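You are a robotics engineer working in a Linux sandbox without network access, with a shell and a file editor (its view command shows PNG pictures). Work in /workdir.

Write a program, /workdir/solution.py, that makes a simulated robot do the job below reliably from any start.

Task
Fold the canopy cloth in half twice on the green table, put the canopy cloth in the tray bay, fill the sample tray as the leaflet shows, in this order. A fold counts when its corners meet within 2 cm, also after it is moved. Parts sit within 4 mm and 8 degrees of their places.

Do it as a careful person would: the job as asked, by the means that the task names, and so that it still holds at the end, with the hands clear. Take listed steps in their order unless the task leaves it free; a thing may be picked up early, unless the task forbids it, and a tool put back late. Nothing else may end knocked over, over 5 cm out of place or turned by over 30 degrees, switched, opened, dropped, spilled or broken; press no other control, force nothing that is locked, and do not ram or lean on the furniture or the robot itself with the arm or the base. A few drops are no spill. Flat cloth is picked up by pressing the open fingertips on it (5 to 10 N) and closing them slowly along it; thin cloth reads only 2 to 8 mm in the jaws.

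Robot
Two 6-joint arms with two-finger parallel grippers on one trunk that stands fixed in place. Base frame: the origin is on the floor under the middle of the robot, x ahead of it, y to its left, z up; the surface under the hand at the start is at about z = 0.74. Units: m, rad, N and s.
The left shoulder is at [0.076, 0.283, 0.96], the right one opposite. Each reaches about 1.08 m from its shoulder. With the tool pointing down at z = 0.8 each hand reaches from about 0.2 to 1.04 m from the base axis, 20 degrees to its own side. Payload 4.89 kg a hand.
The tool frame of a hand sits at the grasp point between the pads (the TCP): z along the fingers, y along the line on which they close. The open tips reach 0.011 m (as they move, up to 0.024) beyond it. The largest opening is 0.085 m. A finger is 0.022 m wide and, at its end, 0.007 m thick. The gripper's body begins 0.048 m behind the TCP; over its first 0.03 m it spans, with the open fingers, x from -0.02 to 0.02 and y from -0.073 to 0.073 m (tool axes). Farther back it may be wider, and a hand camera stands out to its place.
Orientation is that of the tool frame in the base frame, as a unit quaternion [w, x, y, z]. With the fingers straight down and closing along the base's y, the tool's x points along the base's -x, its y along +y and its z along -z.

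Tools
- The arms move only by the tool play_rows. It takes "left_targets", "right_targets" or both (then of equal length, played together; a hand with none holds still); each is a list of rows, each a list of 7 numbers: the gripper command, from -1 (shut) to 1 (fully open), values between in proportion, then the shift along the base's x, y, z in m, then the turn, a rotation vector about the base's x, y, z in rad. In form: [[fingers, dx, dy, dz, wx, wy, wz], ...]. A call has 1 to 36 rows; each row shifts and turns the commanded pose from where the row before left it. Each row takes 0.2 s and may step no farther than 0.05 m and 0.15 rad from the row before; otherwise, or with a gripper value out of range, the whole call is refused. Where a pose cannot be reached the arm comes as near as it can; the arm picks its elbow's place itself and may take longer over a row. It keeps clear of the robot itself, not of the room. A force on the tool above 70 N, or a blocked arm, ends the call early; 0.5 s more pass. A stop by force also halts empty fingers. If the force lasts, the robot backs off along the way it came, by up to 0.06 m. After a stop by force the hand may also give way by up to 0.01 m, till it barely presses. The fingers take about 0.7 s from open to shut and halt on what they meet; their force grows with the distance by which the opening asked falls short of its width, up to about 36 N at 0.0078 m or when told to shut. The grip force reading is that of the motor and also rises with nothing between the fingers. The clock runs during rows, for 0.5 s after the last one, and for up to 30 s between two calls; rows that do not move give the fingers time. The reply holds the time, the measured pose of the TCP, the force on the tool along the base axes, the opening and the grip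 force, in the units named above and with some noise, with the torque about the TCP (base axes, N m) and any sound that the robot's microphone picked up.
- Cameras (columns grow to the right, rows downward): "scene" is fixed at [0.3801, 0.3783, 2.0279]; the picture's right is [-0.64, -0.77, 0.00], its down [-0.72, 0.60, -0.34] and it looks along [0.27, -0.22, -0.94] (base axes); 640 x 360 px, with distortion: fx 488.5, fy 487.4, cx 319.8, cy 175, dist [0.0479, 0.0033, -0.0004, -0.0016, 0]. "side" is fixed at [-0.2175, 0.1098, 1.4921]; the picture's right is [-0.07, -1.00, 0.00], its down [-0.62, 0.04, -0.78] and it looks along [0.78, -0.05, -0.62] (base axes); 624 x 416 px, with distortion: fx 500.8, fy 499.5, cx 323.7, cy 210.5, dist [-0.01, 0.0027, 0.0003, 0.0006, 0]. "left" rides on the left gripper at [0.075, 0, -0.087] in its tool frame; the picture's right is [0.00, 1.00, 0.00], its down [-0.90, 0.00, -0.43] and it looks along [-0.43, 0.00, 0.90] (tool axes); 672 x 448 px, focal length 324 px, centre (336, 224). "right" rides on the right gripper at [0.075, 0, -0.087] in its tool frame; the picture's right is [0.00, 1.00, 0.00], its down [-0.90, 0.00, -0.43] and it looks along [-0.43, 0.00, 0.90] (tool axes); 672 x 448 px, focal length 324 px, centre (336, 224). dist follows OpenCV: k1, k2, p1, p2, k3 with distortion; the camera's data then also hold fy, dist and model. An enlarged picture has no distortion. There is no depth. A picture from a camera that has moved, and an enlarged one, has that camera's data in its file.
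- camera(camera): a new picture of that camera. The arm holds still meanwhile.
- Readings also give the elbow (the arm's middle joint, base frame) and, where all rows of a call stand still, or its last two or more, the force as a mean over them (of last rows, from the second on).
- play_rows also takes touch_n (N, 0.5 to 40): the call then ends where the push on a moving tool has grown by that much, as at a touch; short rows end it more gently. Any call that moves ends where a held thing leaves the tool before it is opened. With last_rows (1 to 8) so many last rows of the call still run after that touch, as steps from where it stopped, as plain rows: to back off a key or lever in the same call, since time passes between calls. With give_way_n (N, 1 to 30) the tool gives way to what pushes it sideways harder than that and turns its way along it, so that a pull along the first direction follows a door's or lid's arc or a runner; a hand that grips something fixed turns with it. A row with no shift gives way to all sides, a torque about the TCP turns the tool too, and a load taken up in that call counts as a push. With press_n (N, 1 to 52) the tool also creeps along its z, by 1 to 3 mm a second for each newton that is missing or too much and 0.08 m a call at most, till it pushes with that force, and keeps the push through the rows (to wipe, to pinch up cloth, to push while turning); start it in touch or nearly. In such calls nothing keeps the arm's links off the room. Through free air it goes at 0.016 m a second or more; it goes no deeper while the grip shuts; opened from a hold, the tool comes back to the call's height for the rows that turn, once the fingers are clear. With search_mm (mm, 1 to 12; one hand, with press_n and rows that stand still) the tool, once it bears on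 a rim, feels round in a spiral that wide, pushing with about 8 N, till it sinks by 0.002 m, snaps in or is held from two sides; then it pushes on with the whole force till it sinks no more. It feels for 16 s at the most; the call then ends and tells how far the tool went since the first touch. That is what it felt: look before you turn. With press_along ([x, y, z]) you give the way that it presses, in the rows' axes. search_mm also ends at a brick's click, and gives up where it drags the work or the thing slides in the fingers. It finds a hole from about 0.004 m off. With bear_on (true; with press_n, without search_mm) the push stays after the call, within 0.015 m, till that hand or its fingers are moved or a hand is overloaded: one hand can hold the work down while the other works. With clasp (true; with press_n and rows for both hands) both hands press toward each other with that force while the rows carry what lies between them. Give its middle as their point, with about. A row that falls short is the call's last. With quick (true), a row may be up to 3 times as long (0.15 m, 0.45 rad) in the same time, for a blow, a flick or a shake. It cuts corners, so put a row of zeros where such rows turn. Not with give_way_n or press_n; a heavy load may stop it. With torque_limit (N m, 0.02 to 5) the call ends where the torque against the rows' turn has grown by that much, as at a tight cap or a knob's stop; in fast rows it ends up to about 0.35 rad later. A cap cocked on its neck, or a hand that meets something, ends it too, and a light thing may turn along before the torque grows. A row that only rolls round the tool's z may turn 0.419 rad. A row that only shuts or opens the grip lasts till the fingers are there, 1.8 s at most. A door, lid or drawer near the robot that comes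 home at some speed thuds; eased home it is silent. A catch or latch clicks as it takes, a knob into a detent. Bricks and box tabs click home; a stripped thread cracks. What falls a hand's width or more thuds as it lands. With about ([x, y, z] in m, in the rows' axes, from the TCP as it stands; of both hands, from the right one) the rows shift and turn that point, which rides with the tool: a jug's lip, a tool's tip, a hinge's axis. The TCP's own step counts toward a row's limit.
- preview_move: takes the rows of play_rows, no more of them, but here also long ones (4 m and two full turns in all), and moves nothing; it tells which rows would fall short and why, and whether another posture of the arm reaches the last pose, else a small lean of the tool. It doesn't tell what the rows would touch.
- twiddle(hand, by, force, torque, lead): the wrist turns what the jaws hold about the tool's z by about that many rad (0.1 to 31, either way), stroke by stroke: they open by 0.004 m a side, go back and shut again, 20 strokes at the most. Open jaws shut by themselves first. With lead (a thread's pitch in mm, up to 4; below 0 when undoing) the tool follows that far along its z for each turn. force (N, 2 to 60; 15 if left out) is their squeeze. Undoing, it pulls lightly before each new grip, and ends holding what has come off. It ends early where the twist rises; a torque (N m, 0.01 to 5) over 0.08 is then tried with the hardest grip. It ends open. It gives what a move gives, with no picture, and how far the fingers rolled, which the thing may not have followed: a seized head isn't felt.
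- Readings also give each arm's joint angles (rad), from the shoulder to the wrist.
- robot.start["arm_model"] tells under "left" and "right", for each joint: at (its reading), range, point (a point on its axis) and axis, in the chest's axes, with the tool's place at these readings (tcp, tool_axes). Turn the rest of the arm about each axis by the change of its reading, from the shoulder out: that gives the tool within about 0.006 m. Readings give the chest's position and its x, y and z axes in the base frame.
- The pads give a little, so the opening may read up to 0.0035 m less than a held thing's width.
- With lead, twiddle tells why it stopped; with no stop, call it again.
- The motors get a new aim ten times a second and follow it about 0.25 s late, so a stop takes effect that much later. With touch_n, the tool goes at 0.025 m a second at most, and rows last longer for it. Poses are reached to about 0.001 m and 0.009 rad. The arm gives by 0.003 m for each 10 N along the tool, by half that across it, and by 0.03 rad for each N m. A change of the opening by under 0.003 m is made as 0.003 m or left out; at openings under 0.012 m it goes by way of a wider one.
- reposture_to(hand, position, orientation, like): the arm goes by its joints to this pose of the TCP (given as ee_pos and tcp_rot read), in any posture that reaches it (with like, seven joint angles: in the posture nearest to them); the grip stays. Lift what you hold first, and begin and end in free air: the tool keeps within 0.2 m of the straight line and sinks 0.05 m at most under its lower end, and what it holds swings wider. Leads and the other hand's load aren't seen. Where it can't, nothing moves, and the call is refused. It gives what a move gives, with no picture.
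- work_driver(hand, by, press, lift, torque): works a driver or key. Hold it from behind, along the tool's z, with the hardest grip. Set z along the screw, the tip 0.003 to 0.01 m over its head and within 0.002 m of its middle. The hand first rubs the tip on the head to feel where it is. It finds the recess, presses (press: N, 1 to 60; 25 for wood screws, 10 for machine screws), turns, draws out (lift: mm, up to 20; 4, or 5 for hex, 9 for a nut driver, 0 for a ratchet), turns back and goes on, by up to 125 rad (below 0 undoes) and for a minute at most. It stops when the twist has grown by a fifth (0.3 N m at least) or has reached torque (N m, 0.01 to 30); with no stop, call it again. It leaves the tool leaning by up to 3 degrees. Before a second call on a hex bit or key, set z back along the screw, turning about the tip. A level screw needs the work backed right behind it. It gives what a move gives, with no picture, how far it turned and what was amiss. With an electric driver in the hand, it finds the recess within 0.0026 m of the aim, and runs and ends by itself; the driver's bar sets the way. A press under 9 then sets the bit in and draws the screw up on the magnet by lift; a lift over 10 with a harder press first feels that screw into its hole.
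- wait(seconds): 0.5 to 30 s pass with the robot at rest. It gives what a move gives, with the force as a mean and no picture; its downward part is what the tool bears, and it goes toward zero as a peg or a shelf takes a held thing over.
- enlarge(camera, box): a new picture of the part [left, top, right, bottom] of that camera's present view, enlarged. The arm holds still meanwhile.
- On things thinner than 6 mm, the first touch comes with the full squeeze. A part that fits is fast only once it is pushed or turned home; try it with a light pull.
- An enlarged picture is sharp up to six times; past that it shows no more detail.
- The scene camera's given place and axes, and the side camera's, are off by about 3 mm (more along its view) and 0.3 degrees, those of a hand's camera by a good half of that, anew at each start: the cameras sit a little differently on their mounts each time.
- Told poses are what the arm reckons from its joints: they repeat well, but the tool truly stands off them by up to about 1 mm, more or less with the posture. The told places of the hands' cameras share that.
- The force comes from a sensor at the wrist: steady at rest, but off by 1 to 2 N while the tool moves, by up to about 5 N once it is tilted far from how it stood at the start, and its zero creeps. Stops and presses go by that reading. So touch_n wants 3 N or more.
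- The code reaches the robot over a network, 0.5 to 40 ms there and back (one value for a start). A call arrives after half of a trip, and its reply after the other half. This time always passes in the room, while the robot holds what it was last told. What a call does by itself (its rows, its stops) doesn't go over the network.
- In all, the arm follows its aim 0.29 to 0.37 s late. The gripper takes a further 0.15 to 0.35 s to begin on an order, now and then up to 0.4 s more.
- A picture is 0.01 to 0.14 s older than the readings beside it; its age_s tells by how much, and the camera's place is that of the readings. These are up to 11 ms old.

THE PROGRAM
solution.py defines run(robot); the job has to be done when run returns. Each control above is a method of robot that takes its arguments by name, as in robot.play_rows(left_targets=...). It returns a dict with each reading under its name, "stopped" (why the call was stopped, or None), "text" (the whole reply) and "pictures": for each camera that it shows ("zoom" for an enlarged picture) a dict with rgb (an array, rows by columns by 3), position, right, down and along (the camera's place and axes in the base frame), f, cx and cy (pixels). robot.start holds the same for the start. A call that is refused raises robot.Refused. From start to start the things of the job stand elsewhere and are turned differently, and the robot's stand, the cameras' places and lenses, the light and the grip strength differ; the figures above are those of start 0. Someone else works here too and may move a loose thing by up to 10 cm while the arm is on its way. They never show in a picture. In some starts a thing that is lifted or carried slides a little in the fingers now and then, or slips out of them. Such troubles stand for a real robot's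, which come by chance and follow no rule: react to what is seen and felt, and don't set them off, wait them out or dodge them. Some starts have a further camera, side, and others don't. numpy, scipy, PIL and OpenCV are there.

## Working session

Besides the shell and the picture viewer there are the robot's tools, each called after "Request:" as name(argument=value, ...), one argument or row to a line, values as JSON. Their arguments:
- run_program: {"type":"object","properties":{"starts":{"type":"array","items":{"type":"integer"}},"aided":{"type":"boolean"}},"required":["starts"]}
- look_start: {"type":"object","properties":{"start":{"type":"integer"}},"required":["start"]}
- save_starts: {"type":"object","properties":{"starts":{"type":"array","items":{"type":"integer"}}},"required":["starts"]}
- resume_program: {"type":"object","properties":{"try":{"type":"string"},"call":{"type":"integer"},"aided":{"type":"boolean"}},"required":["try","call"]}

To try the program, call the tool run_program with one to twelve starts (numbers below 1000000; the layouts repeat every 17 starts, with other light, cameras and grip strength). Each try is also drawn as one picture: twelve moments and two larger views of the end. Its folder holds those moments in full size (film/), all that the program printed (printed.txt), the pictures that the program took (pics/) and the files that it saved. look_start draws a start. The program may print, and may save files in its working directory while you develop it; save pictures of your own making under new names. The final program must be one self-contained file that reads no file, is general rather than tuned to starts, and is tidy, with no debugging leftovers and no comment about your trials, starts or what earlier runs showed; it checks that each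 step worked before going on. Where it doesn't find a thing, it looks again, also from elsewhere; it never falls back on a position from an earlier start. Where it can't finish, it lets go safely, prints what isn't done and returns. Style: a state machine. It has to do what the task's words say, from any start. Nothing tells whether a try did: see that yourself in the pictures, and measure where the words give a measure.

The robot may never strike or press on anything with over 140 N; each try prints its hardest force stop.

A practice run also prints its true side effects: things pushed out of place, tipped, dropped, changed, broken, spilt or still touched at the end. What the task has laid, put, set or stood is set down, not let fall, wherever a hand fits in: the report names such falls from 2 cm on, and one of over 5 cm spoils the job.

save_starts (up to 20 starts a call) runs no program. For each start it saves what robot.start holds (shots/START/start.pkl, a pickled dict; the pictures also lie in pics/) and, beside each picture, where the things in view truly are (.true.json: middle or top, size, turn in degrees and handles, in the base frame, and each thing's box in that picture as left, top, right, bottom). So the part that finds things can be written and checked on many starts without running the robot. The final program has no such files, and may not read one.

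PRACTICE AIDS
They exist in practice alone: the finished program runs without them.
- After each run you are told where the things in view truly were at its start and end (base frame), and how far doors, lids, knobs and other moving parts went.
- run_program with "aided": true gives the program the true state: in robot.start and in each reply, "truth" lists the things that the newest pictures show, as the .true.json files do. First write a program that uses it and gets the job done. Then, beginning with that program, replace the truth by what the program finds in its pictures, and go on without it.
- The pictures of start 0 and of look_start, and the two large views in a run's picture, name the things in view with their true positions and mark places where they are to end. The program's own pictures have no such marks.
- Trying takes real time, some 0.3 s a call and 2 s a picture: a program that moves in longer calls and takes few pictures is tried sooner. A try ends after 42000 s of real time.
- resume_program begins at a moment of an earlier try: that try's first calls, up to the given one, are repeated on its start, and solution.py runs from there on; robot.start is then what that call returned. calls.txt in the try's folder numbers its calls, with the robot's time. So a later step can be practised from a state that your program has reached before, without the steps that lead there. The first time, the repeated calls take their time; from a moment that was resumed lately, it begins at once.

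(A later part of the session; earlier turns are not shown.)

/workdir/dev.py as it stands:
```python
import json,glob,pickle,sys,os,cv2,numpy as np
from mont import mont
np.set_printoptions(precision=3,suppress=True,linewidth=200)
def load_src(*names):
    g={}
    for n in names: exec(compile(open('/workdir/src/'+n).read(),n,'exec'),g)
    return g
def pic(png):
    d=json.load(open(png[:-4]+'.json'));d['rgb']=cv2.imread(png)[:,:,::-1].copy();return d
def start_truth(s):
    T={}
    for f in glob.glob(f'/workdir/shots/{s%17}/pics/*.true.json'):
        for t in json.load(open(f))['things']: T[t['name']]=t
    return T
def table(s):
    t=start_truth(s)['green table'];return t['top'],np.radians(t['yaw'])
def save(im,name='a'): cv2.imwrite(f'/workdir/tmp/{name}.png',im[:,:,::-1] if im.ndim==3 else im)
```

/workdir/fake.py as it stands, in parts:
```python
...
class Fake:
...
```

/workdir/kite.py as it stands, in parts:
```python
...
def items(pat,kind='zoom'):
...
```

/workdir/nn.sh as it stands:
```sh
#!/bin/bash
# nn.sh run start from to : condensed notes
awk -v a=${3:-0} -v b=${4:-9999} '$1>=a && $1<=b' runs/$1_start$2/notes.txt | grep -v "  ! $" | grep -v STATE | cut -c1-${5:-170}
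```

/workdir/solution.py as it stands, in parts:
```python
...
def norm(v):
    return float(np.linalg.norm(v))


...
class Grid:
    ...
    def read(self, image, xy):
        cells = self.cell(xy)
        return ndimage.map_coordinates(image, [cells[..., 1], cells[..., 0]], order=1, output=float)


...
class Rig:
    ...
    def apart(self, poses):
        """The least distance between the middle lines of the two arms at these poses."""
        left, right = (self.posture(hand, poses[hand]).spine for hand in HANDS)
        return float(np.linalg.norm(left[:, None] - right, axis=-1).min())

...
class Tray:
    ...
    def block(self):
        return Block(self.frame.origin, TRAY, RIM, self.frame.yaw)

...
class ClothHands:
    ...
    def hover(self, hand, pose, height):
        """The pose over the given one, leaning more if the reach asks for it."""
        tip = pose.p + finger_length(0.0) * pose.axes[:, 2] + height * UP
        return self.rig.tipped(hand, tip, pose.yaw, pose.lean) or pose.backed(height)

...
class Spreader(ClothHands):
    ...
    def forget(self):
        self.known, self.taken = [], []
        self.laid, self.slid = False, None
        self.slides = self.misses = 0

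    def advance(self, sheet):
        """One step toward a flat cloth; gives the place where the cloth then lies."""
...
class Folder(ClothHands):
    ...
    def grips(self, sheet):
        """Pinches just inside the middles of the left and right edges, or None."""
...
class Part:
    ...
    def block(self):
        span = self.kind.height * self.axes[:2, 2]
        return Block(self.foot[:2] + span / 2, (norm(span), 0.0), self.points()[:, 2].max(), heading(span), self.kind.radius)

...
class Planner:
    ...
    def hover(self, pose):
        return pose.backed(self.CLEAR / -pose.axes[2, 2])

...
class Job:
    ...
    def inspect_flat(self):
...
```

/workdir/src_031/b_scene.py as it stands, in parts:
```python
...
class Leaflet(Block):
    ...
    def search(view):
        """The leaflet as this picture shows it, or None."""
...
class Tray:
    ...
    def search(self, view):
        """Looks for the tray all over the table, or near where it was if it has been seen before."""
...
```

```bash
cd /workdir; cat > t40.py <<'E'
# replay first spread choices, print arm distances
from fake import *
import glob
g={};exec(compile(open('/workdir/solution.py').read(),'solution.py','exec'),g);os.chdir('/workdir/tmp')
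def load(f):
    d,C=pickle.load(open(f,'rb'));sh=g['Sheet'].__new__(g['Sheet']);sh.__dict__=d;G=g['Grid'].__new__(g['Grid']);G.__dict__=d['grid'];sh.grid=G;sh.stripes=sh.stripes.astype(np.float32)
    sh.depth=cv2.distanceTransform(sh.mask.astype(np.uint8),cv2.DIST_L2,5)*.001
    return sh,C
for n in (204,205,206,207,208,209,210,213,215,216,217,219):
    fk=Fake(n%17,None);J=g['Job'](fk);rig=J.rig;rig.frame=g['Frame'](*table(n%17));J.tray.frame=g['Frame']([.225,-.118,0],0)
    rig.blocks.update({'table':g['Block']((0,0),g['TABLE'],0.),'tray':J.tray.block()})
    for f in sorted(glob.glob(f'/workdir/runs/031_start{n}/snap_*inspect_flat.pkl'))[:4]:
        sh,C=load(f);S=J.spreader;S.forget()
        def take(grips,tips):
            if len(grips)>1:
                P={h:x.pose for h,x in grips.items()}
                print(n,f.split('/')[-1][5:8],'tcp %.3f'%np.linalg.norm(P['left'].p-P['right'].p),'apart %.3f'%rig.apart(P),'hover %.3f'%rig.apart({h:S.hover(h,p,.14) for h,p in P.items()}),P['left'].p.round(2),P['right'].p.round(2),P['right'].lean.round(2))
        S._take=take;S._arrange=lambda *a:True
        S.advance(sh)
E
python3 t40.py; ./nn.sh 031 210 49 60 150;  ./nn.sh 031 217 23 30 150 | grep -v "!"; ./nn.sh 031 217 35 50 150 | grep -v "!"
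```

```text
204 024 tcp 0.217 apart 0.317 hover 0.320 [-0.12 -0.11  0.02] [0.03 0.04 0.02] [-0.56 -0.07]
204 051 tcp 0.184 apart 0.101 hover 0.099 [-0.08 -0.04  0.02] [ 0.08 -0.12  0.02] [-0.14  0.08]
205 024 tcp 0.235 apart 0.284 hover 0.293 [-0.19 -0.14  0.02] [ 0.03 -0.07  0.02] [-0.39 -0.2 ]
205 051 tcp 0.213 apart 0.218 hover 0.226 [-0.16 -0.07  0.02] [ 0.05 -0.03  0.02] [-0.32  0.04]
205 072 tcp 0.243 apart 0.256 hover 0.261 [-0.17 -0.04  0.02] [ 0.07 -0.04  0.02] [-0.24 -0.01]
206 023 tcp 0.154 apart 0.172 hover 0.177 [-0.17 -0.16  0.02] [-0.04 -0.08  0.02] [-0.18  0.31]
206 051 tcp 0.142 apart 0.184 hover 0.189 [-0.13 -0.03  0.02] [ 0.01 -0.04  0.02] [-0.15  0.41]
206 073 tcp 0.227 apart 0.242 hover 0.242 [-0.2  -0.04  0.02] [ 0.03 -0.04  0.02] [-0.07  0.39]
207 024 tcp 0.225 apart 0.309 hover 0.312 [-0.11 -0.21  0.02] [ 0.02 -0.03  0.02] [-0.52 -0.05]
207 051 tcp 0.190 apart 0.212 hover 0.221 [-0.14 -0.05  0.02] [ 0.05 -0.04  0.02] [-0.32  0.04]
207 072 tcp 0.244 apart 0.220 hover 0.224 [-0.17 -0.04  0.02] [ 0.08 -0.07  0.02] [-0.2   0.02]
208 029 tcp 0.205 apart 0.299 hover 0.299 [-0.14 -0.09  0.02] [ 0.07 -0.1   0.02] [-0.4  -0.04]
209 030 tcp 0.131 apart 0.170 hover 0.170 [-0.08 -0.08  0.02] [ 0.06 -0.08  0.02] [-0.55  0.23]
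209 051 tcp 0.257 apart 0.298 hover 0.308 [-0.14 -0.16  0.02] [ 0.09 -0.06  0.02] [-0.33 -0.15]
209 057 tcp 0.204 apart 0.208 hover 0.215 [-0.13 -0.06  0.02] [ 0.08 -0.06  0.02] [-0.36 -0.01]
210 023 tcp 0.103 apart 0.115 hover 0.115 [-0.1  -0.07  0.02] [ 0.01 -0.06  0.02] [0.03 0.28]
210 035 tcp 0.112 apart 0.117 hover 0.126 [-0.1  -0.07  0.02] [ 0.01 -0.06  0.02] [0.03 0.24]
210 049 tcp 0.101 apart 0.111 hover 0.111 [-0.1  -0.07  0.02] [-0.   -0.06  0.02] [0.04 0.32]
210 061 tcp 0.101 apart 0.109 hover 0.109 [-0.1  -0.07  0.02] [-0.   -0.06  0.02] [0.04 0.32]
213 024 tcp 0.120 apart 0.177 hover 0.174 [-0.1   0.    0.02] [0.02 0.   0.02] [-0.51  0.23]
213 045 tcp 0.177 apart 0.168 hover 0.179 [-0.09 -0.04  0.02] [ 0.09 -0.04  0.02] [-0.16 -0.01]
213 051 tcp 0.231 apart 0.205 hover 0.208 [-0.16 -0.05  0.02] [ 0.07 -0.08  0.02] [-0.23  0.07]
213 072 tcp 0.248 apart 0.252 hover 0.256 [-0.17 -0.05  0.02] [ 0.08 -0.04  0.02] [-0.2  -0.02]
215 029 tcp 0.125 apart 0.146 hover 0.146 [-0.07 -0.05  0.02] [ 0.05 -0.04  0.02] [-0.05  0.56]
215 057 tcp 0.230 apart 0.216 hover 0.216 [-0.15 -0.22  0.02] [-0.01 -0.04  0.02] [-0.28  0.62]
216 023 tcp 0.192 apart 0.147 hover 0.147 [-0.2  -0.12  0.02] [-0.01 -0.09  0.02] [0.23 0.37]
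216 051 tcp 0.209 apart 0.220 hover 0.220 [-0.19 -0.08  0.02] [ 0.01 -0.01  0.02] [-0.07  0.47]
216 073 tcp 0.215 apart 0.216 hover 0.216 [-0.2  -0.03  0.02] [ 0.02 -0.04  0.02] [0.01 0.32]
217 023 tcp 0.111 apart 0.076 hover 0.076 [-0.1  -0.07  0.02] [ 0.01 -0.09  0.02] [0.24 0.5 ]
217 035 tcp 0.111 apart 0.072 hover 0.072 [-0.1  -0.07  0.02] [ 0.01 -0.09  0.02] [0.28 0.53]
217 047 tcp 0.116 apart 0.079 hover 0.079 [-0.1  -0.07  0.02] [ 0.01 -0.09  0.02] [0.33 0.6 ]
217 061 tcp 0.123 apart 0.171 hover 0.185 [-0.11 -0.06  0.02] [ 0.02 -0.09  0.02] [-0.19  0.05]
219 024 tcp 0.134 apart 0.226 hover 0.226 [-0.15 -0.2   0.02] [-0.03 -0.16  0.02] [-0.79  0.13]
219 051 tcp 0.196 apart 0.246 hover 0.255 [-0.15 -0.04  0.02] [ 0.04 -0.04  0.02] [-0.35 -0.07]
49 89 SNAP spread-inspect_flat [[-168, -239, 15], [-93, -169, 1], [-53, -66, 1], [-128, -67, 1]] top63 pairs[75, 104, 208] area0.30 sides [259. 151.  
50 94 l [-97. -62. 141.] F[-12.   5.   1.] w35.0 r [ -6. -58. 141.] F[12. -5. -1.] w33.4 []
51 95 l [-98. -63.  90.] F[-21.  12.  -4.] w35.3 r [ -7. -59.  89.] F[ 21. -12.   5.] w33.4 []
51 95   ! left hand out of reach, approached as far as the arm can: row 3 (row 3: the arm would meet the other arm; short by 0.039 m and 0.0 rad)
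51 95   ! right hand out of reach, approached as far as the arm can: row 3 (row 3: the arm would meet the other arm; short by 0.029 m and 0.017 rad)
52 96 l [-98. -63.  90.] F[-20.  12.  -4.] w35.3 ['touch_n']
52 96   ! left hand out of reach, approached as far as the arm can: row 1 (row 1: the arm would meet the other arm; short by 0.011 m and 0.0 rad)
53 97 r [ -7. -59.  89.] F[ 21. -13.   5.] w33.4 ['touch_n']
53 97   ! right hand out of reach, approached as far as the arm can: row 1 (row 1: the arm would meet the other arm; short by 0.011 m and 0.0 rad)
54 98 l [-97. -63.  90.] F[-20.  13.  -3.] w35.3 ['press_n', 'press_along']
54 98   ! left hand out of reach, approached as far as the arm can: row 1 (row 1: the arm would meet the robot's body; short by 0.0 m and 0.0 rad)
55 99 r [ -8. -58.  88.] F[ 19. -11.   5.] w29.6 ['press_n', 'press_along']
55 99   ! right hand out of reach, approached as far as the arm can: row 2 (row 2: the arm would meet the robot's body; short by 0.003 m and 0.0 rad)
56 101 l [-94. -66. 107.] F[-10.   9.  -4.] w0.0 r [-10. -58. 108.] F[11. -9.  5.] w0.0 []
57 106 l [-99. -64. 110.] F[-22.  10.  -2.] w32.7 r [ -5. -58. 106.] F[ 22. -10.   2.] w31.5 []
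58 108 l [-96. -65. 230.] F[-17.   7.  -0.] w34.6 r [ -6. -58. 225.] F[16. -6. -1.] w33.1 []
59 112 r [ 555. -396.  302.] F[0. 0. 0.] w36.1 []
60 114 l [ -63. -218.  486.] F[-1. -0. -0.] w85.1 []
23 37 SNAP calibrate-inspect_flat [[-143, -243, 10], [-81, -187, 1], [28, -76, 1], [-127, -62, 1]] top53 pairs[84, 133, 239] area0.29 sides [129. 156.
24 42 l [-101.  -68.  141.] F[-8.  7.  2.] w36.1 r [ 22. -80. 143.] F[ 8. -7. -2.] w35.6 []
25 43 l [-102.  -68.  137.] F[-9. 10. -2.] w35.6 r [ 22. -79. 138.] F[ 9. -9.  2.] w36.1 []
26 44 l [-102.  -68.  137.] F[-9.  9. -1.] w35.6 ['touch_n']
27 44 r [ 22. -79. 138.] F[ 9. -9.  2.] w36.1 ['touch_n']
28 45 l [-102.  -68.  136.] F[-9.  9. -0.] w35.6 ['press_n', 'press_along']
29 47 r [ 21. -80. 136.] F[ 8. -9.  3.] w29.7 ['press_n', 'press_along']
30 48 l [-97. -70. 155.] F[ 2.  9. -1.] w0.0 r [ 19. -81. 155.] F[-1. -8.  1.] w0.0 []
35 59 SNAP spread-inspect_flat [[-143, -243, 10], [-81, -187, 1], [28, -76, 1], [-127, -62, 1]] top53 pairs[84, 133, 239] area0.29 sides [127. 159. 17
36 64 l [-91. -77. 146.] F[0. 0. 0.] w36.3 r [ 39. -91. 152.] F[0. 0. 1.] w36.1 []
37 64 l [-92. -77. 136.] F[-0. -0.  0.] w36.3 r [ 39. -91. 148.] F[-0.  0.  1.] w36.1 []
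38 71 l [-93. -75.   1.] F[-0.  0.  2.] w36.7 ['touch_n']
39 74 r [ 28. -85.  84.] F[0. 1. 1.] w36.1 ['touch_n']
40 76 l [-91. -74.   2.] F[-0. -1.  8.] w28.8 ['press_n', 'press_along']
41 77 r [ 28. -84.  82.] F[1. 1. 0.] w29.9 ['press_n', 'press_along']
42 79 l [-92. -76.  17.] F[-0. -0. -0.] w0.0 r [ 28. -84. 101.] F[1. 0. 1.] w0.0 []
43 80 l [-92. -76.  18.] F[-0. -0. -0.] w36.1 r [ 28. -84. 102.] F[1. 0. 1.] w36.1 []
44 82 l [-92. -75. 137.] F[ 0. -1. -1.] w36.1 r [ 28. -85. 222.] F[0. 1. 0.] w36.1 []
45 86 r [ 573. -399.  302.] F[-0.  0.  0.] w36.1 []
46 89 l [ -45. -213.  490.] F[-0.  0. -1.] w85.1 []
47 89 SNAP spread-inspect_flat [[-143, -244, 10], [-81, -187, 1], [28, -76, 1], [-132, -59, 1]] top53 pairs[85, 138, 240] area0.30 sides [128. 157. 16
48 94 l [-92. -77. 147.] F[ 0. -1. -0.] w36.7 r [ 42. -95. 154.] F[0. 0. 1.] w36.1 []
49 95 l [-92. -77. 148.] F[-0. -0. -0.] w36.7 r [ 42. -95. 153.] F[-1.  1.  1.] w36.1 []
50 96 l [-92. -77. 144.] F[-0. -0. -0.] w36.7 ['touch_n']
```

```bash
cd /workdir; python3 - <<'E'
import glob,re,numpy as np
for f in sorted(glob.glob('runs/031_start*/notes.txt')):
    L=[l for l in open(f) if ' ! ' not in l];out=[]
    for i,l in enumerate(L):
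        if 'bear_on' in l:
            g=lambda l:[float(x) for x in re.search(r'F\[(.*?)\]',l).group(1).split()]
            x=lambda l:float(re.search(r'\[\s*(\S+)',l).group(1))
            try: out.append('%d:%d/%d/%d/%d'%(x(L[i-3])-x(L[i-4]),g(L[i-1])[0],g(L[i+1])[0],g(L[i+2])[0],g(L[i+3])[0]))
            except Exception as e: out.append('?')
    print(f[14:17],*out)
E
```

```text
204 ? ? 0:1/1/1/0 ?
205 ? ? 1:0/-1/0/0 ?
206 246:3/-2/-3/0 197:3/-2/-2/0 0:0/1/1/1 ?
207 ? ? ? ? ? ?
208 254:3/-3/-2/0 209:2/-3/-2/0 1:0/0/0/-1 ? 204:3/-4/-3/0
209 ? ? ? ? ? ?
210 194:1/0/-1/0 207:3/-1/-4/-1 211:1/0/0/0 ? 206:2/0/-3/0 ? 207:3/0/-2/-1 ? 206:3/-3/-1/-1 ? 194:2/-1/-2/-1 0:-1/-1/-1/-2 ? 195:1/0/-4/-1 ? 197:2/0/-1/-1 -1:-2/-1/-2/-2 ? 206:3/0/-3/-1 ?
213 ? ? ? ? ? ? ? ? ? ? -1:0/1/0/0 ?
215 123:3/-4/-5/0 258:13/-1/-4/0 218:4/-3/-5/0 205:3/-3/-5/0 0:0/7/0/0 1:0/-2/0/0 ? 207:2/-1/-5/0 0:0/2/-1/0 1:0/-1/-1/0 ? 210:3/-6/-3/0 1:0/5/0/1 ? 210:4/-6/-3/0 ? 210:3/-2/-5/-1 ?
216 238:3/-1/-4/0 194:14/-1/-2/1 0:0/2/0/0 0:1/-2/0/-1 ? 205:3/-2/-6/0 0:0/1/0/-1 0:1/-1/0/0 -1:1/-2/-1/0 ? 194:4/0/-1/1 2:-1/3/0/-1 ?
217 128:1/0/-3/0 326:9/-9/-22/6
219 ? ? ? ? ? 0:0/0/0/0 ? ? 0:0/12/0/-1 0:0/0/0/-1 ? ?
```

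```bash
cd /workdir; ./nn.sh 031 210 446 470 170; grep -l "left the tool" runs/0[23]*/notes.txt | while read f; do echo $f $(grep "left the tool" $f | grep -c "left hand") $(grep "left the tool" $f | grep -c "right hand"); done | awk '$2>0'; grep -n "def see_tray" -A16 src/f_fill.py; grep -n "class Tray" -A75 src/b_scene.py
```

```text
446 975 l [-105. -179.  116.] F[-1. -1. -0.] w16.0 []
447 975     [[-62, -188, 4], [-65, -191, 5], [-41, -189, 5], [-42, -189, 1]] top28 pairs[4, 4, 24]
448 979 l [-105. -249.  246.] F[-1. -1. -1.] w85.1 []
449 979 SNAP fold_again-inspect_packet [[-62, -188, 4], [-65, -191, 5], [-41, -189, 5], [-42, -189, 1]] top28 pairs[4, 4, 24] area0.26 sides [141. 142. 138. 141.] flaws [
450 981 l [   0. -243.  246.] F[-1. -1. -0.] w85.1 []
452 986 l [-113. -253.   29.] F[-1. -1. -1.] w75.2 []
453 988 l [-112. -252.    1.] F[-1. -1.  8.] w71.1 ['touch_n']
454 996 l [   1. -241.    2.] F[-1. -1.  2.] w75.2 ['press_n', 'press_along']
455 997 l [   0. -280.    2.] F[-1.  1.  4.] w75.6 ['press_n', 'press_along']
456 998 l [  -0. -281.   67.] F[-1.  0. -1.] w74.9 []
456 998   ! stopped in row 4 (left hand): the held thing left the tool; the commanded pose is now the measured one
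457 1001 l [  -1. -268.  247.] F[-1.  1. -1.] w84.7 []
458 1001 SNAP bring_to_edge-inspect_edge [[-46, -341, -1], [-28, -342, -1], [-50, -345, -3], [-49, -341, -11]] top26 pairs[6, 9, 23] area0.26 sides [142. 137. 145. 139.] 
458 1001 FRONT -0.3286381542299106 0.14143395 0.018827498 0.05243462696671486
459 1005 l [-512. -413.  311.] F[-2. -0. -1.] w84.7 []
460 1010 r [  -9. -363.  130.] F[ 1. -0.  1.] w85.1 []
462 1012 r [  -7. -360.    1.] F[ 1. -0.  2.] w85.1 []
463 1014 r [  -7. -320.    0.] F[ 0. -0.  2.] w85.1 []
464 1016 r [  -8. -320.   38.] F[ 0. -0.  1.] w85.1 []
465 1019 r [  -8. -332.    1.] F[1. 2. 9.] w3.4 []
466 1019     [[-45, -344, 2], [-27, -345, 5], [-49, -348, 0], [-48, -347, -1]] top26 pairs[2, 5, 23]
467 1025 r [205.  51. 194.] F[-0.  0.  0.] w3.0 []
468 1025     [[169, 39, 202], [186, 46, 206], [166, 35, 204], [168, 32, 201]] top208 pairs[5, 5, 23]
469 1030 r [205. -64.  17.] F[1. 0. 1.] w3.0 []
470 1030     [[169, -73, 23], [186, -70, 28], [165, -78, 26], [167, -81, 22]] top32 pairs[5, 7, 23]
runs/021_start19/notes.txt 1 0
runs/022_start14/notes.txt 2 0
runs/022_start5/notes.txt 1 0
runs/022_start8/notes.txt 1 0
runs/031_start210/notes.txt 1 0
271:    def see_tray(self, view, afresh=False):
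272-        """Brings the tray's place up to date; False if the view does not show it."""
273-        view = view.without([part for part in self.parts if part.foot is not None])
274-        found = self.tray.follow(view, (0.006, 0.003, 0.0015), 18) or afresh and self.tray.search(view)
275-        self.note_places()
276-        return found
277-
278-    def _close_up(self, part, spare):
279-        """Tints of an enlarged picture of the part and of so much around it."""
280-        self.wide = self.rig.view(self.HAND)
281-        box = self.wide.box((part.points()[:, None] + spare * np.vstack([np.eye(3), -np.eye(3)])).reshape(-1, 3))
282-        return Tints(self.rig.view(self.HAND, box), self.tray, self.besides(part))
283-
284-    def sight(self, part, grip):
285-        """Measures an upright part from over it; False if it does not show so there."""
286-        self.travel(self.planner.hover(grip.on(part)), grip.opening)
287-        tints = self._close_up(part, 0.009)
179:class Tray:
180-    """Where the sample tray lies, and which of its sockets are still open."""
181-
182-    def __init__(self):
183-        self.frame = None
184-        self.open = set(range(len(SOCKETS)))
185-        self.table_colour = np.log([105.0, 140.0, 100.0])
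186-
187-    def place(self, xy, z=0.0):
188-        return self.frame.to_base(at(xy, z))
189-
190-    def block(self):
191-        return Block(self.frame.origin, TRAY, RIM, self.frame.yaw)
192-
193-    def plate_edges(self):
194-        label = [(-0.0483, -0.165), (-0.0483, -0.1768), (0.0483, -0.1768), (0.0483, -0.165)]
195-        return Edges.joined([Edges.ring(*SOCKETS[k], PLATE) for k in self.open]
196-                            + [Edges.line((0.09, 0.0034), (-0.09, 0.0034), PLATE, 36)]
197-                            + [Edges.line(a, b, PLATE, 8) for a, b in zip(label, label[1:] + label[:1])])
198-
199-    def rim_edges(self, view):
200-        x, y = TRAY / 2
201-        sides = []
202-        for start, end in (((-x, 0.01 - y), (-x, y - 0.01)), ((x, y - 0.01), (x, 0.01 - y)),
203-                           ((x - 0.01, -y), (0.01 - x, -y))):
204-            side = Edges.line(start, end, 0.0, 16)
205-            if (self.frame.from_base(view.eye) - side.points[0]) @ side.normals[0] < 0:
206-                side.points[:, 2] = RIM - 0.001
207-            sides.append(side)
208-        return Edges.joined(sides)
209-
210-    def search(self, view):
211-        """Looks for the tray all over the table, or near where it was if it has been seen before."""
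212-        grid = Grid(-TABLE / 2 - 0.03, TABLE / 2, 0.004)
213-        points = grid.points(PLATE)
214-        seen = view.shows(points)
215-        green = seen * (2 * view.sample(points, greenness(view.rgb)) - 1)
216-        light = view.sample(points, brightness(view.rgb))
217-        detail = seen * np.clip((light - cv2.GaussianBlur(light, (0, 0), 5)) / 0.06, -1, 1)
218-
219-        def outline(p):
220-            return 3.0 * (inside(p, TRAY + 0.04) & ~inside(p, TRAY + 0.01)) - inside(p, TRAY)
221-
222-        def plate(p):
223-            holes = sum(np.linalg.norm(p - SOCKETS[k][0], axis=-1) < SOCKETS[k][1] for k in self.open)
224-            return inside(p, (0.2, 0.18), (0, -0.085)) - 2.5 * holes - inside(p, (0.2, 0.03), (0, 0.02))
225-
226-        known = self.frame
227-        yaws = known.yaw + np.radians(np.arange(-32, 33, 2)) if known else np.radians(np.arange(-180, 180, 4))
228-        _, xy, yaw = locate(grid, [(green, outline), (detail, plate)], 0.24, yaws)
229-        self.frame = Frame(at(xy, 0), yaw)
230-        if (not known or norm(self.frame.origin - known.origin) < 0.15) and self.follow(view, (0.01, 0.005, 0.003)):
231-            return True
232-        self.frame = known
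233-        return False
234-
235-    def follow(self, view, reaches, least=30):
236-        """Refines the tray's place; False if the picture does not show it near where it was."""
237-        light, green = brightness(view.rgb), greenness(view.rgb)
238-        plate = self.plate_edges()
239-        frame, count = align(self.frame, view, [(plate, light, 0.04), (self.rim_edges(view), green, 0.3)], reaches, 0.001)
240-        if count < max(least, 0.45 * view.shows(frame.to_base(plate.points)).sum()):
241-            return False
242-        self.frame = frame
243-        return True
244-
245-    def calibrate(self, views):
246-        """How the camera of these views truly sits on its mount, from how they show the sockets."""
247-        rings = Edges.joined([Edges.ring(*SOCKETS[k], PLATE) for k in self.open])
248-        found = [(view, *rings.find(view, brightness(view.rgb), self.frame, 0.003, 0.04))
249-                 for view in views if self.follow(view, (0.008, 0.004))]
250-        if len(found) < 3:
251-            return np.zeros(6)
252-        spread = np.array([0.002] * 3 + [0.004] * 3 + [0.02, 0.02, 0.05, 0.001])
253-
254-        def misfit(v):
```

```bash
cd /workdir; for r in 021_start19 022_start14 022_start5 022_start8; do echo $r; grep -v "  ! $" runs/$r/notes.txt | grep -v "stops so far" | grep -B3 -A1 "left the tool" | cut -c1-150; done; grep -h "  ! " runs/031*/notes.txt | cut -d'!' -f2 | sed 's/[0-9.]\+/N/g' | sort | uniq -c | sort -rn | head -20 | cut -c1-170
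```

```text
021_start19
125 285 l [-124.  -45.    3.] F[-2.  0.  7.] w7.0 ['press_n', 'press_along']
126 288 r [ 48. -39.   4.] F[3. 0. 7.] w8.3 ['press_n', 'press_along']
127 289 l [-122.  -46.   18.] F[-0. -0. -0.] w0.0 r [ 48. -40.  19.] F[ 1. -0. -1.] w1.9 []
127 289   ! stopped in row 2 (left hand): the held thing left the tool; the commanded pose is now the measured one
128 291 l [-122.  -46.  158.] F[ 0.  0. -1.] w0.0 r [ 48. -40. 159.] F[ 2.  0. -1.] w1.9 []
022_start14
239 539 l [-225.  -41.    4.] F[18. -0.  5.] w49.2 ['press_n', 'press_along']
240 541 l [-226.  -41.    4.] F[17. -1.  8.] w50.0 ['press_n', 'press_along', 'bear_on']
241 542 r [ 41. -58.   7.] F[-14.   1.  -0.] w2.0 ['press_n', 'press_along']
241 542   ! stopped in row 1 (left hand): the held thing left the tool; the commanded pose is now the measured one
242 543 l [-233.  -42.   37.] F[-0. -1.  1.] w46.4 r [ 44. -58.  44.] F[-0.  1.  0.] w46.0 []
242 543   ! stopped in row 2 (left hand): the held thing left the tool; the commanded pose is now the measured one
242 543 STATE inspect_flat 
022_start5
277 593 l [-131.  -52.    4.] F[-1. -1.  8.] w7.3 ['press_n', 'press_along']
278 595 r [  69. -142.    4.] F[-1.  1.  7.] w2.4 ['press_n', 'press_along']
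279 596 l [-130.  -52.   18.] F[-0. -1. -0.] w0.0 r [  69. -142.   20.] F[-1. -1. -0.] w2.4 []
279 596   ! stopped in row 2 (left hand): the held thing left the tool; the commanded pose is now the measured one
280 598 r [  69. -142.    6.] F[-0. -1.  2.] w2.4 ['touch_n']
022_start8
166 360 l [-208.  -40.    4.] F[27. -2.  4.] w49.7 ['press_n', 'press_along']
167 361 l [-208.  -40.    4.] F[26. -1.  7.] w49.3 ['press_n', 'press_along', 'bear_on']
168 362 r [ 52. -56.   7.] F[ 1. -0.  0.] w22.7 ['press_n', 'press_along']
168 362   ! stopped in row 4 (left hand): the held thing left the tool; the commanded pose is now the measured one
169 364 l [-218.  -42.  120.] F[ 1. -0.  0.] w45.7 r [ 52. -56. 126.] F[ 0. -1. -0.] w46.1 []
     90  stops so far: N
     10  right hand out of reach, approached as far as the arm can: row N (row N: the arm would meet the other arm; short by N m and N rad)
      8  left hand out of reach, approached as far as the arm can: row N (row N: the arm would meet the other arm; short by N m and N rad)
      7  stopped in row N (right hand): the held thing left the tool; the commanded pose is now the measured one
      7  right hand out of reach, approached as far as the arm can: row N (row N: the arm would meet the robot's body; short by N m and N rad)
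      4  left hand out of reach, approached as far as the arm can: row N (row N: the arm would meet the robot's body; short by N m and N rad)
      3  the right tool went since the first touch: [-N, N, N]
      2  the right tool went since the first touch: [-N, N, -N]
      2  stopped in row N (right hand): it sank and bears again, or is held from two sides; the commanded pose is now the measured one
      1  the right tool went since the first touch: [N, -N, -N]
      1  the right tool went since the first touch: [-N, -N, -N]
      1  stopped in row N (left hand): the held thing left the tool; the commanded pose is now the measured one
      1  stopped in row N (left hand): the arm was blocked (arm near the other arm); the commanded pose is now the measured one
      1  left hand out of reach, approached as far as the arm can: row N (row N: joint N at its end (N is at the shoulder); short by N m and N rad)
```

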